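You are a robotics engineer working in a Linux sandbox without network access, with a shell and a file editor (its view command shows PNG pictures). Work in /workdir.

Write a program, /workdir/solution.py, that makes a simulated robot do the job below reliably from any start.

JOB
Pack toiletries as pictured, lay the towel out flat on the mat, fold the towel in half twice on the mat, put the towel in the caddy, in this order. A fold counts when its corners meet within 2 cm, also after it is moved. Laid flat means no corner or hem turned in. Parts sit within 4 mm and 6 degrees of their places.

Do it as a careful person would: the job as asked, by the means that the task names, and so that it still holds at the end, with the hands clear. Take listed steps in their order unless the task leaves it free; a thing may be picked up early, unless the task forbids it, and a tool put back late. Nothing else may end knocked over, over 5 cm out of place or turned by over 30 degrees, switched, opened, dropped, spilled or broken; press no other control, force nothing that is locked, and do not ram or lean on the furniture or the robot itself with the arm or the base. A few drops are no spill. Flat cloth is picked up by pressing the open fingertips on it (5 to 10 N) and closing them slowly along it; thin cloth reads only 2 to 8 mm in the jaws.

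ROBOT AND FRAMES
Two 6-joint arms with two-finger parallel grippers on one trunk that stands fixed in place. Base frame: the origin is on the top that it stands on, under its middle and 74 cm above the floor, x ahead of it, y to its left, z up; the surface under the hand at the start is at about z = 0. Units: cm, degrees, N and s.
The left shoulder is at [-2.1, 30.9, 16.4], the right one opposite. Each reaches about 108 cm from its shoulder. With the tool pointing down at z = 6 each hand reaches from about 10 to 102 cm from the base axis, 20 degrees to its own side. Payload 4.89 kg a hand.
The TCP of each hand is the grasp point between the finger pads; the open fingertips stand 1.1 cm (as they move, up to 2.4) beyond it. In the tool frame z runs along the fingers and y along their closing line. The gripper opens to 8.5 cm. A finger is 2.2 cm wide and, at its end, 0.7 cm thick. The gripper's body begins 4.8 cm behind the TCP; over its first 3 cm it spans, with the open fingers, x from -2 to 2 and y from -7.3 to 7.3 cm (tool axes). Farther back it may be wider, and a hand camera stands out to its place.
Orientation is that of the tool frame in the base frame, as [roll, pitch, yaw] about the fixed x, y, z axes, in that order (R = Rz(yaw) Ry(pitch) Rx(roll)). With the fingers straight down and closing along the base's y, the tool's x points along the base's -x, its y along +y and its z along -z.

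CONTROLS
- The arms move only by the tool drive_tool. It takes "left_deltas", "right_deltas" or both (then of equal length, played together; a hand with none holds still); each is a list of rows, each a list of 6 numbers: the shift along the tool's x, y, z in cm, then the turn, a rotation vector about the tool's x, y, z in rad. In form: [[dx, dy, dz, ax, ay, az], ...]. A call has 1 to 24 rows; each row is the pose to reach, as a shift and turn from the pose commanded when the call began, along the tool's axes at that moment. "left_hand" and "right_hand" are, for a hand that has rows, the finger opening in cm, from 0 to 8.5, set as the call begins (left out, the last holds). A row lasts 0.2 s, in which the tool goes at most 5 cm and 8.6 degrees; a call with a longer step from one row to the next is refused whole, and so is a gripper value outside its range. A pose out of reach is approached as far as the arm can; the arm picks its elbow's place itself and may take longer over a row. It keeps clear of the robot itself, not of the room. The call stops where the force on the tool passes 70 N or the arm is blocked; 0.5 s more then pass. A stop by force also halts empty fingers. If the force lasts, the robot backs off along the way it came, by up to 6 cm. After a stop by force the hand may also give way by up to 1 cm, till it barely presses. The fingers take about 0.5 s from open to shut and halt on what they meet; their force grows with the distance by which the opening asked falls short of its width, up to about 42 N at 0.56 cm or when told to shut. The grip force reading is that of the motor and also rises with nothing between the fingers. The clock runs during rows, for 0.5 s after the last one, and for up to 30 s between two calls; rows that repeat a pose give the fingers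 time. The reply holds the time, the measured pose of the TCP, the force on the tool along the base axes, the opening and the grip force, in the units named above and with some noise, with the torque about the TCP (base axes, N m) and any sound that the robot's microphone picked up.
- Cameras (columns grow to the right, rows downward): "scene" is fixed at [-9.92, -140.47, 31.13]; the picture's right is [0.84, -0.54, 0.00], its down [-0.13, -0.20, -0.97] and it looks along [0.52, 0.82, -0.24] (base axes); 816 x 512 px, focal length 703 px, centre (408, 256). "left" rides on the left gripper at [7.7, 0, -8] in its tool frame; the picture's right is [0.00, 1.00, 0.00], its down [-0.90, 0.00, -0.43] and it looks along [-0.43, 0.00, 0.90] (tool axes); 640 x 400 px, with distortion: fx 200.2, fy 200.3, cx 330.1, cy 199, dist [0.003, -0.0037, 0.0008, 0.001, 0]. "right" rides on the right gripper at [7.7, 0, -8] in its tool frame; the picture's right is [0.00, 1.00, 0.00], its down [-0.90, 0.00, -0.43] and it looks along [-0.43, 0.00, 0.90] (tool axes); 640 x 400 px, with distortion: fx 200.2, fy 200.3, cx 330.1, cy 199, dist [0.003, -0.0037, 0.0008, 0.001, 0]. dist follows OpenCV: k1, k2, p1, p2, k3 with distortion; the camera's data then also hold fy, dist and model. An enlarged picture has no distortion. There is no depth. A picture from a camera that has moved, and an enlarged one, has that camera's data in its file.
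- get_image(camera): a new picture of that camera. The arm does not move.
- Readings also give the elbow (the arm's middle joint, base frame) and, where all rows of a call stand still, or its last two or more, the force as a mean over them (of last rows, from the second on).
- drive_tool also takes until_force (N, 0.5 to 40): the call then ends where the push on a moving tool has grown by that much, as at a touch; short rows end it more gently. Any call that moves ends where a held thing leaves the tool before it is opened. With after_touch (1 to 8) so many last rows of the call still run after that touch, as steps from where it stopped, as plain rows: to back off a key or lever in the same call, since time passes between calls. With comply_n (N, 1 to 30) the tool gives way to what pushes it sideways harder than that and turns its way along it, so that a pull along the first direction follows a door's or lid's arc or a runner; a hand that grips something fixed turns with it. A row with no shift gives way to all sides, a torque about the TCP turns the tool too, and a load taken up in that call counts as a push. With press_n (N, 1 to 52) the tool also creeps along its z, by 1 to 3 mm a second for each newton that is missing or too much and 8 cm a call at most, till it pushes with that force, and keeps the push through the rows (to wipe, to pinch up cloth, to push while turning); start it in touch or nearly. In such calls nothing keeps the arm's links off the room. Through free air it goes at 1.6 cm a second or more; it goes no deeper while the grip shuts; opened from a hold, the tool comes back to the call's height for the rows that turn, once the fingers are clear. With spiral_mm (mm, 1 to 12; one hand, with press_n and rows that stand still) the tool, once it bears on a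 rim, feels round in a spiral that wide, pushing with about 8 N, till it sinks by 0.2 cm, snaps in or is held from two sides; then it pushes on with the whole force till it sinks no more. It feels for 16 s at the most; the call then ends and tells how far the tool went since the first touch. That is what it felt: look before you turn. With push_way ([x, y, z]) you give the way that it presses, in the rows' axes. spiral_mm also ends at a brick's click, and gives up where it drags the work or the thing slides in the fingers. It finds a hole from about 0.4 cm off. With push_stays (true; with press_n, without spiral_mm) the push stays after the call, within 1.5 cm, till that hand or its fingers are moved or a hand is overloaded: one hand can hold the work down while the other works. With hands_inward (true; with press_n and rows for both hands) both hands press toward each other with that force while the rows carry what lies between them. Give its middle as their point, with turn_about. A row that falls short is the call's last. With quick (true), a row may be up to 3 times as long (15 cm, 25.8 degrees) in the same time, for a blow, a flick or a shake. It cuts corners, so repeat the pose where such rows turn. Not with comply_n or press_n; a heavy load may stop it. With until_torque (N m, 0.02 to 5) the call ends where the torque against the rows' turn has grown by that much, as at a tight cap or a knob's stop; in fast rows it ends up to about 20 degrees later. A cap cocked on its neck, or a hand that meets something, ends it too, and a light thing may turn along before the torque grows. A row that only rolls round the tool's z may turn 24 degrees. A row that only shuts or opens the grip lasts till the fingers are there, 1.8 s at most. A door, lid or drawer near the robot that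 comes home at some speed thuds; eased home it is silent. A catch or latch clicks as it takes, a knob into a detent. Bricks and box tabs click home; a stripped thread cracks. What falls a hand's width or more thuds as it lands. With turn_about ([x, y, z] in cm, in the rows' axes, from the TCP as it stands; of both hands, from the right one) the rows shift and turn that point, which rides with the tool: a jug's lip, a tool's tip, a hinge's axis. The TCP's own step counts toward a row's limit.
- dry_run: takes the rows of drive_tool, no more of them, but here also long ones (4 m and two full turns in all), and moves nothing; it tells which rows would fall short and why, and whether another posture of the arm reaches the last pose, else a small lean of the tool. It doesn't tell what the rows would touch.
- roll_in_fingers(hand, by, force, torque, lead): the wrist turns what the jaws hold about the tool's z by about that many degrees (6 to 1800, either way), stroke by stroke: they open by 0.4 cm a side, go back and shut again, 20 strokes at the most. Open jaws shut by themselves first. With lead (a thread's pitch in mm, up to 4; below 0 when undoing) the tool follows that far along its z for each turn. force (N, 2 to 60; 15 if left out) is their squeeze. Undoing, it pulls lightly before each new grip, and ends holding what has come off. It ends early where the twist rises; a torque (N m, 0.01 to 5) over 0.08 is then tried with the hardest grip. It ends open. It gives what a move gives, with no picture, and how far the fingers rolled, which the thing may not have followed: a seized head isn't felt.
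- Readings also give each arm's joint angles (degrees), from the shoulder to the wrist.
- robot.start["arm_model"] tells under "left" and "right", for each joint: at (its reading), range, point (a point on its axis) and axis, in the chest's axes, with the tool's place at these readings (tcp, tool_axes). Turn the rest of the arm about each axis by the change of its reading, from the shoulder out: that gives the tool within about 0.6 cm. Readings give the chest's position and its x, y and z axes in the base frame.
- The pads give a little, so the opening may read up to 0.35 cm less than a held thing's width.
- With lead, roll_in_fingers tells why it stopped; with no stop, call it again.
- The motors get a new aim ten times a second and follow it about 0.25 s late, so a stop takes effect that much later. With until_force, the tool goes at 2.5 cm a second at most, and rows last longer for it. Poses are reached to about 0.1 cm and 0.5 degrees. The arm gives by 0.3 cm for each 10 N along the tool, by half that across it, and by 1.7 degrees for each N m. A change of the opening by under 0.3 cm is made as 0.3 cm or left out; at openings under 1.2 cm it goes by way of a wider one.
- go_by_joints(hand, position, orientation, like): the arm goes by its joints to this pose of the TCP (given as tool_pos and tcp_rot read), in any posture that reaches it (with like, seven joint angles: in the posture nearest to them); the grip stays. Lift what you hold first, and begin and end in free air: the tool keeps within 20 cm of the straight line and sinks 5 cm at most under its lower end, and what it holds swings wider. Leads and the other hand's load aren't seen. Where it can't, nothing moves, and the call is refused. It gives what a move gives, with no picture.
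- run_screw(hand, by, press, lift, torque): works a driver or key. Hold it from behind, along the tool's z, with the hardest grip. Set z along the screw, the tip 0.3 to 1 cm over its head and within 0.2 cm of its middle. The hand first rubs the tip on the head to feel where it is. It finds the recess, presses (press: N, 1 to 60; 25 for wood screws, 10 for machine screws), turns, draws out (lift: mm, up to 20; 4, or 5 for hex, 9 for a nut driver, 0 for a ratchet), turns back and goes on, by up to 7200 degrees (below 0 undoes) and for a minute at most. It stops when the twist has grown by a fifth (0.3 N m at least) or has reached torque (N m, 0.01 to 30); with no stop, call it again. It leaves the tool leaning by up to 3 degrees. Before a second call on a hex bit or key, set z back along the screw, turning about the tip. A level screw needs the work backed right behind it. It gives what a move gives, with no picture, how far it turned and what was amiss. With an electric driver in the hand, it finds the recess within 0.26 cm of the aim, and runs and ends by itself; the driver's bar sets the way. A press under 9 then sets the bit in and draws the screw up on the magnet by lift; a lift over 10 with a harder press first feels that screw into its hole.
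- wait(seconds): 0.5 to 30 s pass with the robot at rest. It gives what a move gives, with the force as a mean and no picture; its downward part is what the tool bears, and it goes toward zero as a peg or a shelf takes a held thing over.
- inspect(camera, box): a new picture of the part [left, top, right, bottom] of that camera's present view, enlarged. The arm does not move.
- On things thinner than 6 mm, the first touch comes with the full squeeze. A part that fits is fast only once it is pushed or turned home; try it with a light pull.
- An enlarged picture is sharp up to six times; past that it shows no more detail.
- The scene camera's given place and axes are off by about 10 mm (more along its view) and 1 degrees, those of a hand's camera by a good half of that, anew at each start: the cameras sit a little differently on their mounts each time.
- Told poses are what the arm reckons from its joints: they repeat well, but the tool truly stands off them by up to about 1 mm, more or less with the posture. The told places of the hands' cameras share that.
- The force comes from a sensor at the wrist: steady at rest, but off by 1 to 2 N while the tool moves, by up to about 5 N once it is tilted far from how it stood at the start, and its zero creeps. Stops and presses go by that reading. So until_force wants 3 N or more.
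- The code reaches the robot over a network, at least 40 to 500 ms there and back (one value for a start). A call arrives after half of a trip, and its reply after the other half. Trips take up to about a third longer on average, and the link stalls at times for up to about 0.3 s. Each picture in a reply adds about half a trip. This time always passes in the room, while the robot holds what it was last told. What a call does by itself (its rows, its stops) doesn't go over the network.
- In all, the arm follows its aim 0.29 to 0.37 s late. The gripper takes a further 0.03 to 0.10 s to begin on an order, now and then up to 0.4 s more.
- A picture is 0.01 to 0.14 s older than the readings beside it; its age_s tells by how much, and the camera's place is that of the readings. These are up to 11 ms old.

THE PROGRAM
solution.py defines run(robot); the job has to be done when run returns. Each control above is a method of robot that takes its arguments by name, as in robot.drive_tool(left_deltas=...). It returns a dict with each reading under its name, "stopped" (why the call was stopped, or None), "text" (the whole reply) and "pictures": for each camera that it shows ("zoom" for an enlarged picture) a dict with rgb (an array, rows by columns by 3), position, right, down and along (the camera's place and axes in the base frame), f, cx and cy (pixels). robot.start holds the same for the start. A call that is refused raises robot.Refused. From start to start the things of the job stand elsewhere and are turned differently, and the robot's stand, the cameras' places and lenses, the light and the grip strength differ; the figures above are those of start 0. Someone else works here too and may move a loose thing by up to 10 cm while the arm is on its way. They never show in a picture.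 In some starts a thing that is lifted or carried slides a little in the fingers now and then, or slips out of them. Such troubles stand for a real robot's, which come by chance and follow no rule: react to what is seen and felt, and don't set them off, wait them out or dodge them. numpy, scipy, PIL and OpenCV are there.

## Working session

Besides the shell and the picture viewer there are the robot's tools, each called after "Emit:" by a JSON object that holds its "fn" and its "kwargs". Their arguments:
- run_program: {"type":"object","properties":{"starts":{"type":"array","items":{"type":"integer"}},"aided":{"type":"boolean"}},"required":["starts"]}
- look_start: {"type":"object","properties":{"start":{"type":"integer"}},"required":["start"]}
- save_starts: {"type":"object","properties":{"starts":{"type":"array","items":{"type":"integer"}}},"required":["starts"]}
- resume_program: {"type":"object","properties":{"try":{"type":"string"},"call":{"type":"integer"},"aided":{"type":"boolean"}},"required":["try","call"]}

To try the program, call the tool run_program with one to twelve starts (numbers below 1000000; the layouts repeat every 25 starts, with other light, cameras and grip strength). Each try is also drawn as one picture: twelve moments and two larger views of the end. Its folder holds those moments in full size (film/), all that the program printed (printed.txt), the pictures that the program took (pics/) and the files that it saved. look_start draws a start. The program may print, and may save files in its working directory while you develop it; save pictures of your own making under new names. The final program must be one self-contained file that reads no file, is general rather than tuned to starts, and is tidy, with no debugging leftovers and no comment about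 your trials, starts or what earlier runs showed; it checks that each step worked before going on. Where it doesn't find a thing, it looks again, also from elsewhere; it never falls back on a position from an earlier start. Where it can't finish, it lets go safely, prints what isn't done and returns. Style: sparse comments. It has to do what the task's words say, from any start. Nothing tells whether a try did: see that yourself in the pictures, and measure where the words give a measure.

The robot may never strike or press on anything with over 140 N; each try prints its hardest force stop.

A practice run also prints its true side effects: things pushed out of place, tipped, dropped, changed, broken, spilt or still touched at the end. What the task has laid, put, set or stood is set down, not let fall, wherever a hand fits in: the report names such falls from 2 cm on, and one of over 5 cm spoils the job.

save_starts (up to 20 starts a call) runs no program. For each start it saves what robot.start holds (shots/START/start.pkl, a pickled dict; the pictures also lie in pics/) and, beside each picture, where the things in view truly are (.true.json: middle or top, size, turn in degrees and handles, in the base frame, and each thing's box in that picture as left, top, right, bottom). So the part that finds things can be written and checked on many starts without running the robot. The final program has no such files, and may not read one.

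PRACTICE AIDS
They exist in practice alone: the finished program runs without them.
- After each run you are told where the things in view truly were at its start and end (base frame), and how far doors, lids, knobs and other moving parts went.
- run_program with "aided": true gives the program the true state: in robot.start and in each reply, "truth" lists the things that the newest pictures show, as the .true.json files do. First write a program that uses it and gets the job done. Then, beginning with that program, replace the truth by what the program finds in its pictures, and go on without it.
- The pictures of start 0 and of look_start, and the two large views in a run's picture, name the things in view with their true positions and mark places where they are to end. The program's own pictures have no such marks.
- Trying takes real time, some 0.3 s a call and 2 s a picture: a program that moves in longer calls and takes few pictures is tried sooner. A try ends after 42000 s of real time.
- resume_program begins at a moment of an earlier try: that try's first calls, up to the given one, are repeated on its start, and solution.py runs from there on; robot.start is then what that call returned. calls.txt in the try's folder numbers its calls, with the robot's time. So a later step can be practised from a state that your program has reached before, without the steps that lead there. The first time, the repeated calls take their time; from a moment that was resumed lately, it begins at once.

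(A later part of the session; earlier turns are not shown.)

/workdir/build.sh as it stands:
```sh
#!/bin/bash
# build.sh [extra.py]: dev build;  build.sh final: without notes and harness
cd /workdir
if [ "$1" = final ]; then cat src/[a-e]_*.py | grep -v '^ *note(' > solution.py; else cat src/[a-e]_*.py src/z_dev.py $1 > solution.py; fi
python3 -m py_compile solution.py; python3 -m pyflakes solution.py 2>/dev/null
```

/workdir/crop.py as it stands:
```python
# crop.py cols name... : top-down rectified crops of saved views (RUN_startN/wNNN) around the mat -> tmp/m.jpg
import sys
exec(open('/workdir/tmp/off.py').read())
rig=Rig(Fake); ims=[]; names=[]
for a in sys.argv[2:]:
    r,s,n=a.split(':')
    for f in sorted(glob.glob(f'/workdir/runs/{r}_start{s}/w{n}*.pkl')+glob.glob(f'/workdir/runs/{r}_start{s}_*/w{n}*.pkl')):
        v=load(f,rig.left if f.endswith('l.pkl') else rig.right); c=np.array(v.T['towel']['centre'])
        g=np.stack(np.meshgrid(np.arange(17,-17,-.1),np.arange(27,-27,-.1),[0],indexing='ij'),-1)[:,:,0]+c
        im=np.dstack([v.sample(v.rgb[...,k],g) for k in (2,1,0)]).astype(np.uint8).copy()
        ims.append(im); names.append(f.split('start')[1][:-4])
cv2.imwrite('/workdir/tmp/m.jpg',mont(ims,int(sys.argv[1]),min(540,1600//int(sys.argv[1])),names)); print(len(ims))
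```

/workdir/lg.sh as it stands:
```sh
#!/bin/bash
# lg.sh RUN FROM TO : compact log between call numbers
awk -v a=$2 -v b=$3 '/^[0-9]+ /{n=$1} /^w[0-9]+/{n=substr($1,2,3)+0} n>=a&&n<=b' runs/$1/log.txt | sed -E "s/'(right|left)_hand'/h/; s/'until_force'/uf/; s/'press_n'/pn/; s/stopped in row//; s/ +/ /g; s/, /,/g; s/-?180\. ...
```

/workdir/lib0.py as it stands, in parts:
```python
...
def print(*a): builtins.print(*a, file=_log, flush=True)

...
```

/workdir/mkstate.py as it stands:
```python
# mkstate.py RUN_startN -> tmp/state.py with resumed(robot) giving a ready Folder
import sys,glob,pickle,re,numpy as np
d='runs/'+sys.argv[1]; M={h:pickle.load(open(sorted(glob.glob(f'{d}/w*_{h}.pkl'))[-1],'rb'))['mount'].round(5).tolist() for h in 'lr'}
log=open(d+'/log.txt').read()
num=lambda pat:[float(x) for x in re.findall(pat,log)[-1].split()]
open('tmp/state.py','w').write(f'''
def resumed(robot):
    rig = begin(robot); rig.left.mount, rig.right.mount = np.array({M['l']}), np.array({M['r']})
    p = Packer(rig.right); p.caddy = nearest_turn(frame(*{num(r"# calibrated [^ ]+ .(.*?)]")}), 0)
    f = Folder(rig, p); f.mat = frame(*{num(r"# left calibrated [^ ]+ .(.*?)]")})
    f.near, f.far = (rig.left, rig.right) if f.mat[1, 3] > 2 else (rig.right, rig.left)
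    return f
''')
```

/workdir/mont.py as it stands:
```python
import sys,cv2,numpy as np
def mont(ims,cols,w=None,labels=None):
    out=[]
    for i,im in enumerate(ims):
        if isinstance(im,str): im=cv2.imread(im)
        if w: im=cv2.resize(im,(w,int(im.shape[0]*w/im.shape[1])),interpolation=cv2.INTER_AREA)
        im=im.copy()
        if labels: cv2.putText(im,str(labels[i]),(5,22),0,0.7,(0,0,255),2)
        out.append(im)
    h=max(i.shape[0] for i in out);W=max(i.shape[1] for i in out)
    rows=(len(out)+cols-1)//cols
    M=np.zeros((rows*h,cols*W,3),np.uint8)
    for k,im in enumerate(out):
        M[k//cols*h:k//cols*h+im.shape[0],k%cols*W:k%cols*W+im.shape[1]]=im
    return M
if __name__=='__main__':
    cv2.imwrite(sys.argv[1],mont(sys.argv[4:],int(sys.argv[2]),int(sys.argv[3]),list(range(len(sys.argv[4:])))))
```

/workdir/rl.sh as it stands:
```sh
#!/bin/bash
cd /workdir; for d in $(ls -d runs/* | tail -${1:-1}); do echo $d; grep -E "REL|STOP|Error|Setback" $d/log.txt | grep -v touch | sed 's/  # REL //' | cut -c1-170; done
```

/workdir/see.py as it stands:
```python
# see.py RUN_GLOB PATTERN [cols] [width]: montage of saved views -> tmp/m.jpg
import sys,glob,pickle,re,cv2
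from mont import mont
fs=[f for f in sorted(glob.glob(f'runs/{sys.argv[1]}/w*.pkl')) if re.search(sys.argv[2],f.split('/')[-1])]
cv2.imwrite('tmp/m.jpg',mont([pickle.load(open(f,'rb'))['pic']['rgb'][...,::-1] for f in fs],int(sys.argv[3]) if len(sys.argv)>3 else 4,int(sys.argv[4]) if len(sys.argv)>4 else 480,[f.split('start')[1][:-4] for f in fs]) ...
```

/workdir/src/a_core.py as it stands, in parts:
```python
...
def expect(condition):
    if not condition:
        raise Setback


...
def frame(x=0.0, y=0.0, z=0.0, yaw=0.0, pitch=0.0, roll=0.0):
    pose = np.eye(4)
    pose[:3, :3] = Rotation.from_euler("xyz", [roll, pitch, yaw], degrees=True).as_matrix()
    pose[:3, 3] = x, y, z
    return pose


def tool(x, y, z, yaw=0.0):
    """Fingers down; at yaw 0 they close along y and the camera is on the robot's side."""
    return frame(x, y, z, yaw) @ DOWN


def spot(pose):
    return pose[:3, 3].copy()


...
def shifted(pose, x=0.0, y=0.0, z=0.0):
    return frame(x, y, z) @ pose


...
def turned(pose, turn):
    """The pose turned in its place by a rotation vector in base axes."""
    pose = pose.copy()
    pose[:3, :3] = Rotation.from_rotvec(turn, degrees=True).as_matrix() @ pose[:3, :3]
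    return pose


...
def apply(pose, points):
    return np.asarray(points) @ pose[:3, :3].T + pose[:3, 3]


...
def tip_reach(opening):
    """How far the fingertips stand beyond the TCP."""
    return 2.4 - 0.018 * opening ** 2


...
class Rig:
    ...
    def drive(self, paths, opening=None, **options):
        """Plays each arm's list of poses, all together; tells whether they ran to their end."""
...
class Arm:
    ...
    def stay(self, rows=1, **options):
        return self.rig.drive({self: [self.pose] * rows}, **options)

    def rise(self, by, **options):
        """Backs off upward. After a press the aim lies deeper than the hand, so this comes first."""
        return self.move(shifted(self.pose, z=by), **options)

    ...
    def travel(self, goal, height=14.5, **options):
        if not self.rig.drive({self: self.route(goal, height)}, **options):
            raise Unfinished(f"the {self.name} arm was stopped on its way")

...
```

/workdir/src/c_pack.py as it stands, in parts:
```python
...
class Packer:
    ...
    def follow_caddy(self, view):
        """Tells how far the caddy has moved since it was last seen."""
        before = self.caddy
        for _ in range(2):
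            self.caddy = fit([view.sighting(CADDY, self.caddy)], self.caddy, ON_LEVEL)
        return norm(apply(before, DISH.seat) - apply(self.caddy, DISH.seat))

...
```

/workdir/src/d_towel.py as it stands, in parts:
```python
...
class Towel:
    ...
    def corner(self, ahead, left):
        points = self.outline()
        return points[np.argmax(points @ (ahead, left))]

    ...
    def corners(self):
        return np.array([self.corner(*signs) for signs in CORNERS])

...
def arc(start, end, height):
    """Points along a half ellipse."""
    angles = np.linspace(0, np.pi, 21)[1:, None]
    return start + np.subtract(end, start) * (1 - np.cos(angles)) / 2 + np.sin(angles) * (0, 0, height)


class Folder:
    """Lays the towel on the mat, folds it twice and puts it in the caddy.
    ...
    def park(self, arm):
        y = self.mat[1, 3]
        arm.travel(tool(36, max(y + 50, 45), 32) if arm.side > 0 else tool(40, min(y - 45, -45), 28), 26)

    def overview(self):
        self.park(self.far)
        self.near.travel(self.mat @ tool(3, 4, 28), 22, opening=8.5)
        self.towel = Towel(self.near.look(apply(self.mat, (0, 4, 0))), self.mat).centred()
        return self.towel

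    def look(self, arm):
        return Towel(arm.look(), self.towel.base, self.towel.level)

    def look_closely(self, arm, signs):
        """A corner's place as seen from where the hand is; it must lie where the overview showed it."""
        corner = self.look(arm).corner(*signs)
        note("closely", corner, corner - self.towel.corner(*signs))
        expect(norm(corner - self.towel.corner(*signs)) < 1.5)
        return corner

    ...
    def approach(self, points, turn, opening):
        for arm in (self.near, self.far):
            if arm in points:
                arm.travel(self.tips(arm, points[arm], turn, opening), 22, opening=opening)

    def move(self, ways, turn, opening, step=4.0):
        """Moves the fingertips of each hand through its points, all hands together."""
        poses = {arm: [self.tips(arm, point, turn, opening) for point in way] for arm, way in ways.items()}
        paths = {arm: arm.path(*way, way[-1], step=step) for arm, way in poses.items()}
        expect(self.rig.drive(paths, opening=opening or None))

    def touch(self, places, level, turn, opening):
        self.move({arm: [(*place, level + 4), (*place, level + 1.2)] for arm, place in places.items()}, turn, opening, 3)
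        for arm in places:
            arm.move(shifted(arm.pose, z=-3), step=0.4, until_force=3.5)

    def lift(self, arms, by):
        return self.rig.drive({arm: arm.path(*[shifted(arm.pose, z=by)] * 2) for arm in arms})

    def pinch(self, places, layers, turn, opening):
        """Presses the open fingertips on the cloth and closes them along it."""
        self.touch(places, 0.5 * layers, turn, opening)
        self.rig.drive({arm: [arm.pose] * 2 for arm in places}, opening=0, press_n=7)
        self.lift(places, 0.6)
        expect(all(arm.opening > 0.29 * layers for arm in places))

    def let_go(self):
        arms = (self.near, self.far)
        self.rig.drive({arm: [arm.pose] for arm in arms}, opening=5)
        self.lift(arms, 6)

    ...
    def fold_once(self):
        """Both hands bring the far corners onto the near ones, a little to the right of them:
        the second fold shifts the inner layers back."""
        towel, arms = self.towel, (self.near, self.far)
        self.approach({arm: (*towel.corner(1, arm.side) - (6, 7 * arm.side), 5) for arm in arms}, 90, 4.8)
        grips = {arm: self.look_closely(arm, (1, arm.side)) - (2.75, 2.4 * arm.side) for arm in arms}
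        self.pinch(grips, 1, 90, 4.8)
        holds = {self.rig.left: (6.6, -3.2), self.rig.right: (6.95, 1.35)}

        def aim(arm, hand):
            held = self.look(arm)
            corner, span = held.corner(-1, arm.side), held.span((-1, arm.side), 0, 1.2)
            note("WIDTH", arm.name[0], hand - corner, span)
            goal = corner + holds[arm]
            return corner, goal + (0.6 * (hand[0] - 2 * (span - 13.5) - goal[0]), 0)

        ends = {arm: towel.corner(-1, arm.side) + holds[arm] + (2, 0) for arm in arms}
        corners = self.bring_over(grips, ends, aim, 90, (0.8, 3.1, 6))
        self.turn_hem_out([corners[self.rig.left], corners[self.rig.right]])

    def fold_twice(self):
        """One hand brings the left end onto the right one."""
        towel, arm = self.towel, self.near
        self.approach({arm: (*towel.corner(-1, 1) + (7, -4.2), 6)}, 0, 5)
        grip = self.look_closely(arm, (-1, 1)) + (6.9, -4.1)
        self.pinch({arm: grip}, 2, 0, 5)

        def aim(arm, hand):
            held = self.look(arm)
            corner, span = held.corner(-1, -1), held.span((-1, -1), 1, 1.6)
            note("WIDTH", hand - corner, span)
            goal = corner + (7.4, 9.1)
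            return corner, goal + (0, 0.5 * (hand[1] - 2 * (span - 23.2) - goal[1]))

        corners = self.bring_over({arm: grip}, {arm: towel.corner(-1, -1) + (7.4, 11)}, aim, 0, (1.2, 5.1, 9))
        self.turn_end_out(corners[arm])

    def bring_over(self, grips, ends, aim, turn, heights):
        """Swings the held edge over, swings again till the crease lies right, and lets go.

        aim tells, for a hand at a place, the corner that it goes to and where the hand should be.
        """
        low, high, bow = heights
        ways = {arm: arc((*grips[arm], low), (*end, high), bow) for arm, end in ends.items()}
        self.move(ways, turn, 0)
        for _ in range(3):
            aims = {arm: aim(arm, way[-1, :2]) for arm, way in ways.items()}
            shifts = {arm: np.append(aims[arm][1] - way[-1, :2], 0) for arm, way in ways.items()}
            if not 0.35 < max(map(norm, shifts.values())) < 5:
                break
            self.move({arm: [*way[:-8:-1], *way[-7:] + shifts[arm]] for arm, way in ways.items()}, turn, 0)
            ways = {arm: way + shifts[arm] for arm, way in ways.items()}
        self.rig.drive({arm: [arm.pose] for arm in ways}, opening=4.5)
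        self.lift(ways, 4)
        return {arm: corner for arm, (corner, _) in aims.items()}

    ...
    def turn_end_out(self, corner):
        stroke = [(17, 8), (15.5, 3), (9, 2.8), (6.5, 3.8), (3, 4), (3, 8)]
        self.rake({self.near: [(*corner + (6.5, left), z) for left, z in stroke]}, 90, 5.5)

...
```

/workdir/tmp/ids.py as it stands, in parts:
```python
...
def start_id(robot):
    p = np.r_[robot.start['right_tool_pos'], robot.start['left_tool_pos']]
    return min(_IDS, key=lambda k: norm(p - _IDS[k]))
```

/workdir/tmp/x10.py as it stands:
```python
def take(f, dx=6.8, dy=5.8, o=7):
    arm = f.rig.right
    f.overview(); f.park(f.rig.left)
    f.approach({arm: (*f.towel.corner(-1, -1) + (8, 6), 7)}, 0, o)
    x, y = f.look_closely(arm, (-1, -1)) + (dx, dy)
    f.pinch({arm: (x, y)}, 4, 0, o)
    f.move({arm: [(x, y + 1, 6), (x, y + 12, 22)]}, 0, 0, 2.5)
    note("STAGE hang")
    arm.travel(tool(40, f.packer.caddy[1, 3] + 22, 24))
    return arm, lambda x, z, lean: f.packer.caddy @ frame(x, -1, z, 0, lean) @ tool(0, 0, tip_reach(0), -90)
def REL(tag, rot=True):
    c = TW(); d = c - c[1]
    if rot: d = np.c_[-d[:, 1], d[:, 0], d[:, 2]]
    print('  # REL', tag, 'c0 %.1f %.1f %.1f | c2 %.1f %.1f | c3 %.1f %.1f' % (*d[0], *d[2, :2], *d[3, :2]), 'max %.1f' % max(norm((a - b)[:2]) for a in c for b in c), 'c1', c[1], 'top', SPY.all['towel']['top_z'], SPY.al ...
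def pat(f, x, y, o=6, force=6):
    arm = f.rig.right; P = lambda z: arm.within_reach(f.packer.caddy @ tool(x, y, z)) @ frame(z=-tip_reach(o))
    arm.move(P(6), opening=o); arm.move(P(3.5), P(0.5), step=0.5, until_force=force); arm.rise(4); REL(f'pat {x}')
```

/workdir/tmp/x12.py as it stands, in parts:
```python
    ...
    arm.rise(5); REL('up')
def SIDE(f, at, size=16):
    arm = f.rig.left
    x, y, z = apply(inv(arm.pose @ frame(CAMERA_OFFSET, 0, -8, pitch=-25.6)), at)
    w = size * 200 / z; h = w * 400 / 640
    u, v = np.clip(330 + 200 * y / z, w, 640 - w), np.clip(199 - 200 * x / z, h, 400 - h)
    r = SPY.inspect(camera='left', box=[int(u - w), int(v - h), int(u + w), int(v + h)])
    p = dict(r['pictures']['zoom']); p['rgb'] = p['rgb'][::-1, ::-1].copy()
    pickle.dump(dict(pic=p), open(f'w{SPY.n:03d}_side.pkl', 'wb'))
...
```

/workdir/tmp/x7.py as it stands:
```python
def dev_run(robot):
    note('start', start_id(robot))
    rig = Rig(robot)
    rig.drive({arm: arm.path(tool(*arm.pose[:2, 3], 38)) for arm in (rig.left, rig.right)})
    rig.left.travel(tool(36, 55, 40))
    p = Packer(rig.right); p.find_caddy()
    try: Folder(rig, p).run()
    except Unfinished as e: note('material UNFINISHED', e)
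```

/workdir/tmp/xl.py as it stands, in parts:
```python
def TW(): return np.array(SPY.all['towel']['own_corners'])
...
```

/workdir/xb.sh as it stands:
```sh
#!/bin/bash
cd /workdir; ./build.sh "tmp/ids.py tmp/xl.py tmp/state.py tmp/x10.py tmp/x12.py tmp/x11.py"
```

```bash
cd /workdir && python3 crop.py 3 048:11:056 048:11:072 048:2:053 048:14:057 048:14:073 048:2:071; cp tmp/m.jpg tmp/m2.jpg
python3 mkstate.py 048_start2
cat >> tmp/x12.py <<'E'
def fold2_setup(f, dx=6.9, dy=4.1, o=5):
    arm = f.near; f.overview(); towel = f.towel
    obs = f.far
    obs.travel(turned(tool(15, f.mat[1, 3] - 9, 9, 0), (0, -45, 0)), 24, opening=8.5)
    S = lambda y=-9, z=4: SIDE(f, apply(towel.base, (-6, y, z)), 15)
    f.approach({arm: (*towel.corner(-1, 1) + (7, -4.2), 6)}, 0, o)
    grip = f.look_closely(arm, (-1, 1)) + (dx, -dy)
    f.pinch({arm: grip}, 2, 0, o)
    return arm, grip, S
def R2(tag):
    c = TW(); d = c - c[1]
    print('  # REL', tag, 'c0 %.1f %.1f %.1f | c2 %.1f %.1f | c3-c0 %.1f %.1f %.1f' % (*d[0], *d[2, :2], *(d[3] - d[0])), 'c1', c[1], 'top', SPY.all['towel']['top_z'], file=_log, flush=True)
E
cat > tmp/x11.py <<'E'
def dev_run(robot):
    f = resumed(robot); R2('before'); arm, grip, S = fold2_setup(f); R2(f'pinched {arm.opening}')
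    c1 = apply(inv(f.towel.base), TW()[1])
    P = lambda p, lean: f.towel.base @ frame(*p, roll=lean) @ tool(0, 0, tip_reach(0))
    end = np.array((c1[0] + 7, c1[1] + 6.5, 5.1))
    way = arc((*grip, 1.2), end, 9)
    arm.move(*[P(p, l) for p, l in zip(way, np.linspace(3, 55, 20))]); R2('held'); S()
    arm.stay(2, opening=4.5); R2('open'); S()
    arm.move(shifted(arm.pose, y=-4, z=1), step=1); R2('back'); S()
    arm.move(shifted(arm.pose, y=-4, z=3), step=1); R2('away'); S()
E
./xb.sh
```

```text
6
```

Emit:
{"fn": "resume_program", "kwargs": {"try": "048_start2", "call": 52, "aided": true}}

```text
start 2: the program crashed; ended at 143 s after 10 calls; force stops 0; side effects: none; picture: runs/049_start2/film.png
truly, at the start (base frame, cm): caddy middle [32.4, -62.6, 1.6], turned -88.0 degrees; soap dish middle [29.8, -39.4, 1.3], turned -90.0 degrees; pink soap middle [38.3, -39.4, 1.6], turned -85.0 degrees; travel shampoo middle [44.3, -47.5, 5.1], turned 0.0 degrees; soap dish lid middle [46.6, -39.4, 1.5], turned -90.0 degrees; shampoo cap middle [33.3, -47.5, 1.3], turned 90.0 degrees; towel middle [38.0, 10.5, 0.4], its own corners [[29.3, 35.7, 0.7], [20.0, -7.4, 0.4], [46.8, -14.0, 0.4], [54.9, 29.1, 1.0]], 100% lying open; mat top [38.5, -3.0, 0.2], turned -90.0 degrees; caddy top [27.7, -62.7, 0.4], turned -88.0 degrees
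truly, at the end (base frame, cm): caddy middle [32.4, -62.6, 1.6], turned -88.0 degrees; soap dish middle [29.8, -39.4, 1.3], turned -90.0 degrees; pink soap middle [38.3, -39.4, 1.6], turned -85.0 degrees; travel shampoo middle [44.3, -47.5, 5.1], turned 0.0 degrees; soap dish lid middle [46.6, -39.4, 1.5], turned -90.0 degrees; shampoo cap middle [33.3, -47.5, 1.3], turned 90.0 degrees; towel middle [36.0, -2.6, 0.8], its own corners [[30.3, 20.5, 0.5], [29.5, -23.6, 0.4], [29.6, -24.3, 1.1], [30.0, 18.8, 1.7]], 53% lying open; mat top [38.5, -3.0, 0.2], turned -90.0 degrees; mosquito trap middle [46.3, 34.8, 6.8], turned -84.0 degrees; green lead middle [32.0, 43.8, 0.2]; yellow lead middle [22.5, 40.3, 0.2]; emergency lantern middle [47.3, 46.4, 7.5], turned -90.0 degrees
Traceback (most recent call last):
  File "solution.py", line 1206, in run
    try: (globals().get('dev_run') or _plain_run)(SPY)
         ~~~~~~~~~~~~~~~~~~~~~~~~~~~~~~~~~~~~~~~~^^^^^
  File "solution.py", line 1419, in dev_run
    f = resumed(robot); R2('before'); arm, grip, S = fold2_setup(f); R2(f'pinched {arm.opening}')
                                                     ~~~~~~~~~~~^^^
  File "solution.py", line 1413, in fold2_setup
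    f.pinch({arm: grip}, 2, 0, o)
    ~~~~~~~^^^^^^^^^^^^^^^^^^^^^^
  File "solution.py", line 1020, in pinch
    expect(all(arm.opening > 0.29 * layers for arm in places))
    ~~~~~~^^^^^^^^^^^^^^^^^^^^^^^^^^^^^^^^^^^^^^^^^^^^^^^^^^^^
  File "solution.py", line 25, in expect
    raise Setback
<run_path>.Setback
```

```bash
cd /workdir && ./rl.sh && python3 see.py '049*' 'side|finish' 2 640
```

```text
runs/049_start2
before c0 0.8 44.1 0.1 | c2 0.1 -0.7 | c3-c0 -0.3 -1.7 1.2 c1 [ 29.5 -23.6   0.4] top 1.7
    raise Setback
<run_path>.SetbackTraceback (most recent call last):
  File "/workdir/see.py", line 5, in <module>
    cv2.imwrite('tmp/m.jpg',mont([pickle.load(open(f,'rb'))['pic']['rgb'][...,::-1] for f in fs],int(sys.argv[3]) if len(sys.argv)>3 else 4,int(sys.argv[4]) if len(sys.argv)>4 else 480,[f.split('start')[1][:-4] for f in fs])); print(len(fs))
                            ~~~~^^^^^^^^^^^^^^^^^^^^^^^^^^^^^^^^^^^^^^^^^^^^^^^^^^^^^^^^^^^^^^^^^^^^^^^^^^^^^^^^^^^^^^^^^^^^^^^^^^^^^^^^^^^^^^^^^^^^^^^^^^^^^^^^^^^^^^^^^^^^^^^^^^^^^^^^^^^^^^^^^^^^^^^^^^^^^^^^^^^^^^^^^^^^^^^^
  File "/workdir/mont.py", line 10, in mont
    h=max(i.shape[0] for i in out);W=max(i.shape[1] for i in out)
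ValueError: max() iterable argument is empty
```

View /workdir/tmp/m2.jpg

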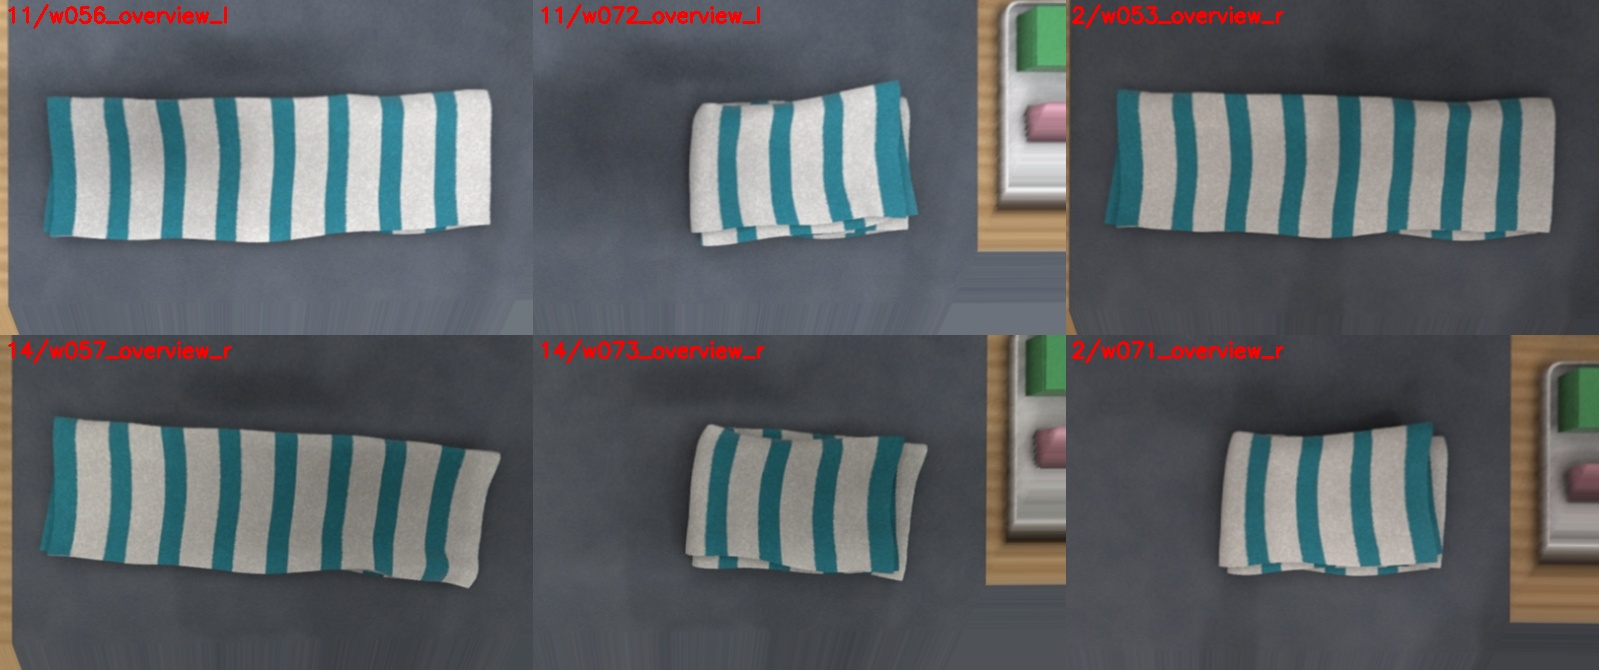

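View /workdir/tmp/m.jpg

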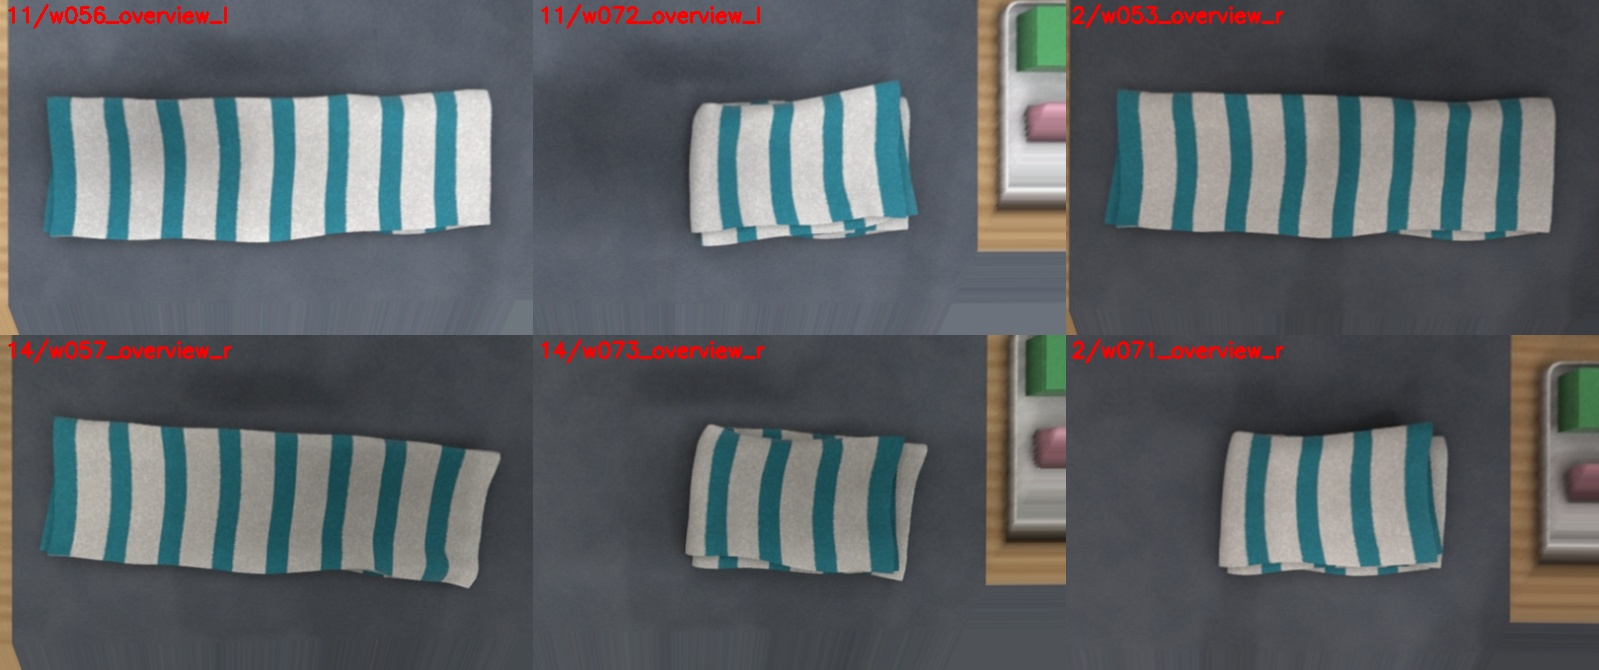

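```bash
cd /workdir && ./lg.sh 049_start2 5 10 170; for s in 2 11 14 0 9; do n=$(python3 st.py 048 | awk -v s="start$s\$" '/^==/{p=($2 ~ s)} p&&/once/{print $1; exit}'); echo start $s; ./lg.sh 048_start$s $((n+5)) $((n+7)) 150 | grep -v "= towel"; done
```

```text
5 approach r t=137.6 p=[37.3,16.14,7.9] r=[-179.9,0.2,179.0] F=[-0.4,2.0,0.0] o=5.03 g=0.1 {h: 5.0} 
w006_look_closely_r
 # closely [-6.93 22.67] [-0.24 0.02]
7 touch r t=138.9 p=[37.07,16.25,5.8] r=[179.6,0.1,178.5] F=[0.4,1.4,0.6] o=5.03 g=0.1 {h: 5.0} ['right hand out of reach,approached as far as the arm can: row 2 (row 2: 
8 touch r t=139.8 p=[37.07,16.24,5.82] r=[179.6,0.1,178.5] F=[0.3,1.4,0.2] o=5.03 g=0.0 {uf: 3.5} ['right hand out of reach,approached as far as the arm can: row 1 (row 1
9 pinch r t=141.4 p=[37.1,16.14,5.5] r=[179.6,0.1,178.5] F=[-0.5,1.7,-0.3] o=0.0 g=28.9 {pn: 7,h: 0.0} 
10 lift r t=142.5 p=[37.14,16.18,6.12] r=[179.6,0.1,178.5] F=[-0.3,1.1,-0.4] o=0.0 g=28.7 
Traceback (most recent call last):
 File "solution.py",line 1206,in run
 try: (globals().get('dev_run') or _plain_run)(SPY)
 ~~~~~~~~~~~~~~~~~~~~~~~~~~~~~~~~~~~~~~~~^^^^^
 File "solution.py",line 1419,in dev_run
 f = resumed(robot); R2('before'); arm,grip,S = fold2_setup(f); R2(f'pinched {arm.opening}')
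 ~~~~~~~~~~~^^^
 File "solution.py",line 1413,in fold2_setup
 f.pinch({arm: grip},2,0,o)
 ~~~~~~~^^^^^^^^^^^^^^^^^^^^^^
 File "solution.py",line 1020,in pinch
 expect(all(arm.opening > 0.29 * layers for arm in places))
 ~~~~~~^^^^^^^^^^^^^^^^^^^^^^^^^^^^^^^^^^^^^^^^^^^^^^^^^^^^
 File "solution.py",line 25,in expect
 raise Setback
<run_path>.Setback

start 2
57 touch r t=133.4 p=[37.1,16.22,2.93] r=[178.9] F=[0.2,0.5,2.2] o=5.03 g=0.5 {uf: 3.5} STOP row 6 (right hand): touch 
58 pinch r t=135.6 p=[37.1,16.24,3.09] r=[-180.0,0.3,179.1] F=[0.8,0.2,8.3] o=0.88 g=40.1 {pn: 7,h: 0.0} 
59 lift r t=136.7 p=[37.06,16.21,3.43] r=[179.1] F=[-0.2,1.2,0.7] o=0.83 g=39.0 
start 11
60 touch l t=132.1 p=[35.31,36.29,3.02] r=[-179.6,0.0,-178.9] F=[0.1,-0.1,2.0] o=5.04 g=0.1 {uf: 3.5} STOP row 6 (left hand): touch 
61 pinch l t=134.2 p=[35.41,36.37,3.23] r=[-178.9] F=[0.1,-0.6,7.8] o=0.73 g=22.6 {pn: 7,h: 0.0} 
62 lift l t=135.3 p=[35.31,36.29,3.54] r=[-178.8] F=[0.4,0.4,0.0] o=0.68 g=20.7 
start 14
61 touch r t=164.0 p=[36.55,-13.47,2.98] r=[175.2] F=[-0.5,-0.2,2.7] o=5.04 g=0.1 {uf: 3.5} STOP row 6 (right hand): touch 
62 pinch r t=166.6 p=[36.64,-13.49,3.25] r=[-180.0,0.4,175.3] F=[0.3,0.5,8.3] o=0.72 g=36.4 {pn: 7,h: 0.0} 
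63 lift r t=168.0 p=[36.5,-13.46,3.57] r=[-179.8,0.3,175.3] F=[1.1,-0.6,0.0] o=0.72 g=36.3 
start 0
73 touch r t=200.5 p=[36.69,-14.06,3.03] r=[-179.9] F=[-0.4,0.3,2.7] o=5.03 g=0.0 {uf: 3.5} STOP row 6 (right hand): touch 
74 pinch r t=203.0 p=[36.74,-14.12,3.18] r=[-179.7,0.2,-179.5] F=[-1.9,-0.7,8.5] o=0.81 g=31.0 {pn: 7,h: 0.0} 
75 lift r t=204.4 p=[36.66,-14.08,3.53] r=[-179.8,0.2,-179.5] F=[-0.9,0.3,0.8] o=0.81 g=30.3 
start 9
69 touch r t=203.3 p=[36.02,-14.0,2.97] r=[-180.0] F=[-0.3,-0.7,3.0] o=5.04 g=0.4 {uf: 3.5} STOP row 6 (right hand): touch 
70 pinch r t=205.8 p=[36.09,-13.93,3.26] r=[179.8,0.3,-179.9] F=[0.8,-0.2,6.2] o=0.8 g=31.8 {pn: 7,h: 0.0} 
71 lift r t=207.4 p=[35.96,-14.0,3.59] r=[179.9,0.2,-179.9] F=[0.1,0.0,0.3] o=0.8 g=31.0 
```

```bash
cd /workdir && sed -i "s/^def SIDE(f, at, size=16):/def SIDE(f, at, size=16, arm=None):/; s/^    arm = f.rig.left$/    arm = arm or f.rig.left/; s/camera='left', box/camera=arm.name, box/; s/    arm = f.near; f.overview(); towel = f.towel/    f.near, f.far = f.rig.left, f.rig.right; arm = f.near; f.overview(); towel = f.towel/; s/(-6, y, z)), 15)/(-6, y, z)), 15, obs)/; s/tool(15, f.mat\[1, 3\] - 9, 9, 0)/tool(16, f.mat[1, 3] - 9, 10, 0)/" tmp/x12.py; ./xb.sh
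```

```text
(no output)
```

Emit:
{"fn": "resume_program", "kwargs": {"try": "048_start2", "call": 52, "aided": true}}

```text
start 2: the program ran to its end; ended at 159 s after 18 calls; force stops 0; side effects: striped towel is still touched; picture: runs/050_start2/film.png
truly, at the start (base frame, cm): caddy middle [32.4, -62.6, 1.6], turned -88.0 degrees; soap dish middle [29.8, -39.4, 1.3], turned -90.0 degrees; pink soap middle [38.3, -39.4, 1.6], turned -85.0 degrees; travel shampoo middle [44.3, -47.5, 5.1], turned 0.0 degrees; soap dish lid middle [46.6, -39.4, 1.5], turned -90.0 degrees; shampoo cap middle [33.3, -47.5, 1.3], turned 90.0 degrees; towel middle [38.0, 10.5, 0.4], its own corners [[29.3, 35.7, 0.7], [20.0, -7.4, 0.4], [46.8, -14.0, 0.4], [54.9, 29.1, 1.0]], 100% lying open; mat top [38.5, -3.0, 0.2], turned -90.0 degrees; caddy top [27.7, -62.7, 0.4], turned -88.0 degrees
truly, at the end (base frame, cm): caddy middle [32.4, -62.6, 1.6], turned -88.0 degrees; soap dish middle [29.8, -39.4, 1.3], turned -90.0 degrees; pink soap middle [38.3, -39.4, 1.6], turned -85.0 degrees; travel shampoo middle [44.3, -47.5, 5.1], turned 0.0 degrees; soap dish lid middle [46.6, -39.4, 1.5], turned -90.0 degrees; shampoo cap middle [33.3, -47.5, 1.3], turned 90.0 degrees; towel middle [36.0, -11.7, 1.4], its own corners [[30.3, -22.3, 2.7], [29.5, -21.7, 0.4], [29.6, -22.5, 1.0], [30.4, -22.6, 1.6]], 27% lying open; mat top [38.5, -3.0, 0.2], turned -90.0 degrees; white toiletry tray middle [38.3, -41.9, 0.6], turned -90.0 degrees; caddy leaflet middle [64.6, -52.0, 13.3], turned -90.0 degrees
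```

```bash
cd /workdir && ./rl.sh && python3 see.py '050*' 'side|finish' 2 640; grep -c "out of reach" runs/050*/log.txt
```

```text
runs/050_start2
before c0 0.8 44.1 0.1 | c2 0.1 -0.7 | c3-c0 -0.3 -1.7 1.2 c1 [ 29.5 -23.6   0.4] top 1.7
pinched 0.92 c0 2.8 42.9 0.0 | c2 0.1 -0.8 | c3-c0 -0.4 -0.8 0.6 c1 [ 29.5 -21.7   0.4] top 2.9
held c0 0.4 9.3 6.3 | c2 0.1 -0.8 | c3-c0 0.5 -1.7 0.8 c1 [ 29.5 -21.7   0.4] top 8.1
open c0 0.3 9.9 2.6 | c2 0.1 -0.8 | c3-c0 -0.1 -6.0 3.3 c1 [ 29.5 -21.7   0.4] top 6.3
back c0 0.8 -0.6 2.3 | c2 0.1 -0.8 | c3-c0 0.1 -0.3 -1.1 c1 [ 29.5 -21.7   0.4] top 4.6
away c0 0.8 -0.6 2.3 | c2 0.1 -0.8 | c3-c0 0.1 -0.3 -1.1 c1 [ 29.5 -21.7   0.4] top 4.6
4
2
```

View /workdir/tmp/m.jpg

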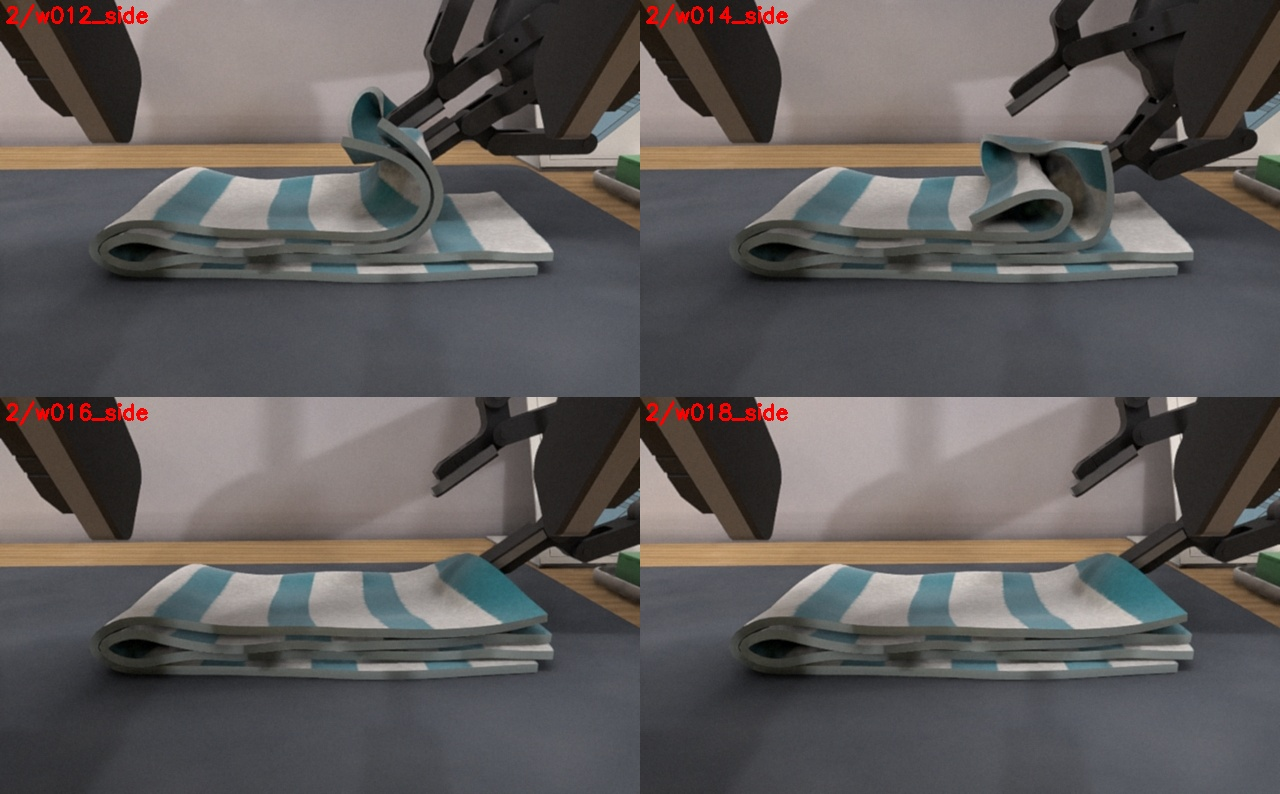

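```bash
cd /workdir
python3 - <<'E'
p='src/d_towel.py'; s=open(p).read()
s=s.replace("""        corners = self.bring_over(grips, ends, aim, 90, (0.8, 3.1, 6))
""","""        corners = self.bring_over(grips, ends, aim, 90, (0.8, 3.1, 6))
        self.let_go()
""")
s=s.replace("""        self.rig.drive({arm: [arm.pose] for arm in ways}, opening=4.5)
        self.lift(ways, 4)
""","")
s=s.replace("""opening=5)
        self.lift(arms, 6)""","""opening=4.5)
        self.lift(arms, 4)""")
s=s.replace("corner + (7.4, 9.1)","corner + (6.7, 9.1)")
s=s.replace("""        corners = self.bring_over({arm: grip}, {arm: towel.corner(-1, -1) + (7.4, 11)}, aim, 0, (1.2, 5.1, 9))
        self.turn_end_out(corners[arm])
""","""        self.bring_over({arm: grip}, {arm: towel.corner(-1, -1) + (6.7, 11)}, aim, 0, (1.2, 5.1, 9))
        x, y, _ = spot(inv(towel.base) @ arm.pose)
        LEAN, Z = (55, 5.1) if start_id(SPY) % 2 else (65, 4.6)
        poses = [towel.base @ frame(x, y - back, z, roll=LEAN) @ tool(0, 0, tip_reach(0))
                 for back, z in ((2.8, Z), (7, Z + 0.5), (10, Z + 3))]
        expect(arm.move(poses[0], step=1))
        arm.stay(opening=4.5)
        arm.move(*poses[1:], step=1)
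""")
open(p,'w').write(s)
E
cat > tmp/x13.py <<'E'
def stow(self):
    dx, dy, o = 4.8, 5.8, 7; press = (4, 7, 11)[start_id(SPY) % 3]; REL(f'before {press}', False)
    arm = self.rig.right
    self.park(self.rig.left)
    self.approach({arm: (*self.towel.corner(-1, -1) + (7, 6), 7)}, 0, o)
    x, y = self.look_closely(arm, (-1, -1)) + (dx, dy)
    self.touch({arm: (x, y)}, 2, 0, o); h = spot(arm.pose) - TW()[1]
    arm.stay(2, opening=0, press_n=press); self.lift([arm], 0.6); REL(f'pinched {arm.opening} at {h[:2].round(1)}', False)
    self.move({arm: [(x, y + 1, 6), (x, y + 12, 22)]}, 0, 0, 2.5)
    arm.travel(tool(40, self.packer.caddy[1, 3] + 22, 24))
    self.packer.follow_caddy(arm.look()); REL(f'hang {arm.opening}', False)
    B = lambda x, z, lean: self.packer.caddy @ frame(x, 6.2 - dx, z, -5, lean) @ tool(0, 0, tip_reach(0), -90)
    arm.travel(B(1, 21, -20), 24)
    expect(arm.move(B(1.8, 19, -25), B(1.8, 15.5, -25), B(-1.2, 12, -25), B(-8, 8.5, 35), B(-9.5, 6.5, 40), B(-7.5, 3.7, 25), B(-6.7, 2.7, 5), step=1.2))
    arm.stay(2, opening=8.5); arm.rise(6)
    pat(self, -8, 0.5, 5, 5)
    arm.travel(self.packer.caddy @ tool(-4, -1, 16.4, -90), opening=8.5)
    arm.look(); REL('end')
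    return True
Folder.stow = stow
E
./build.sh "tmp/ids.py tmp/xl.py tmp/x10.py tmp/x13.py tmp/x7.py"
```

```text
(no output)
```

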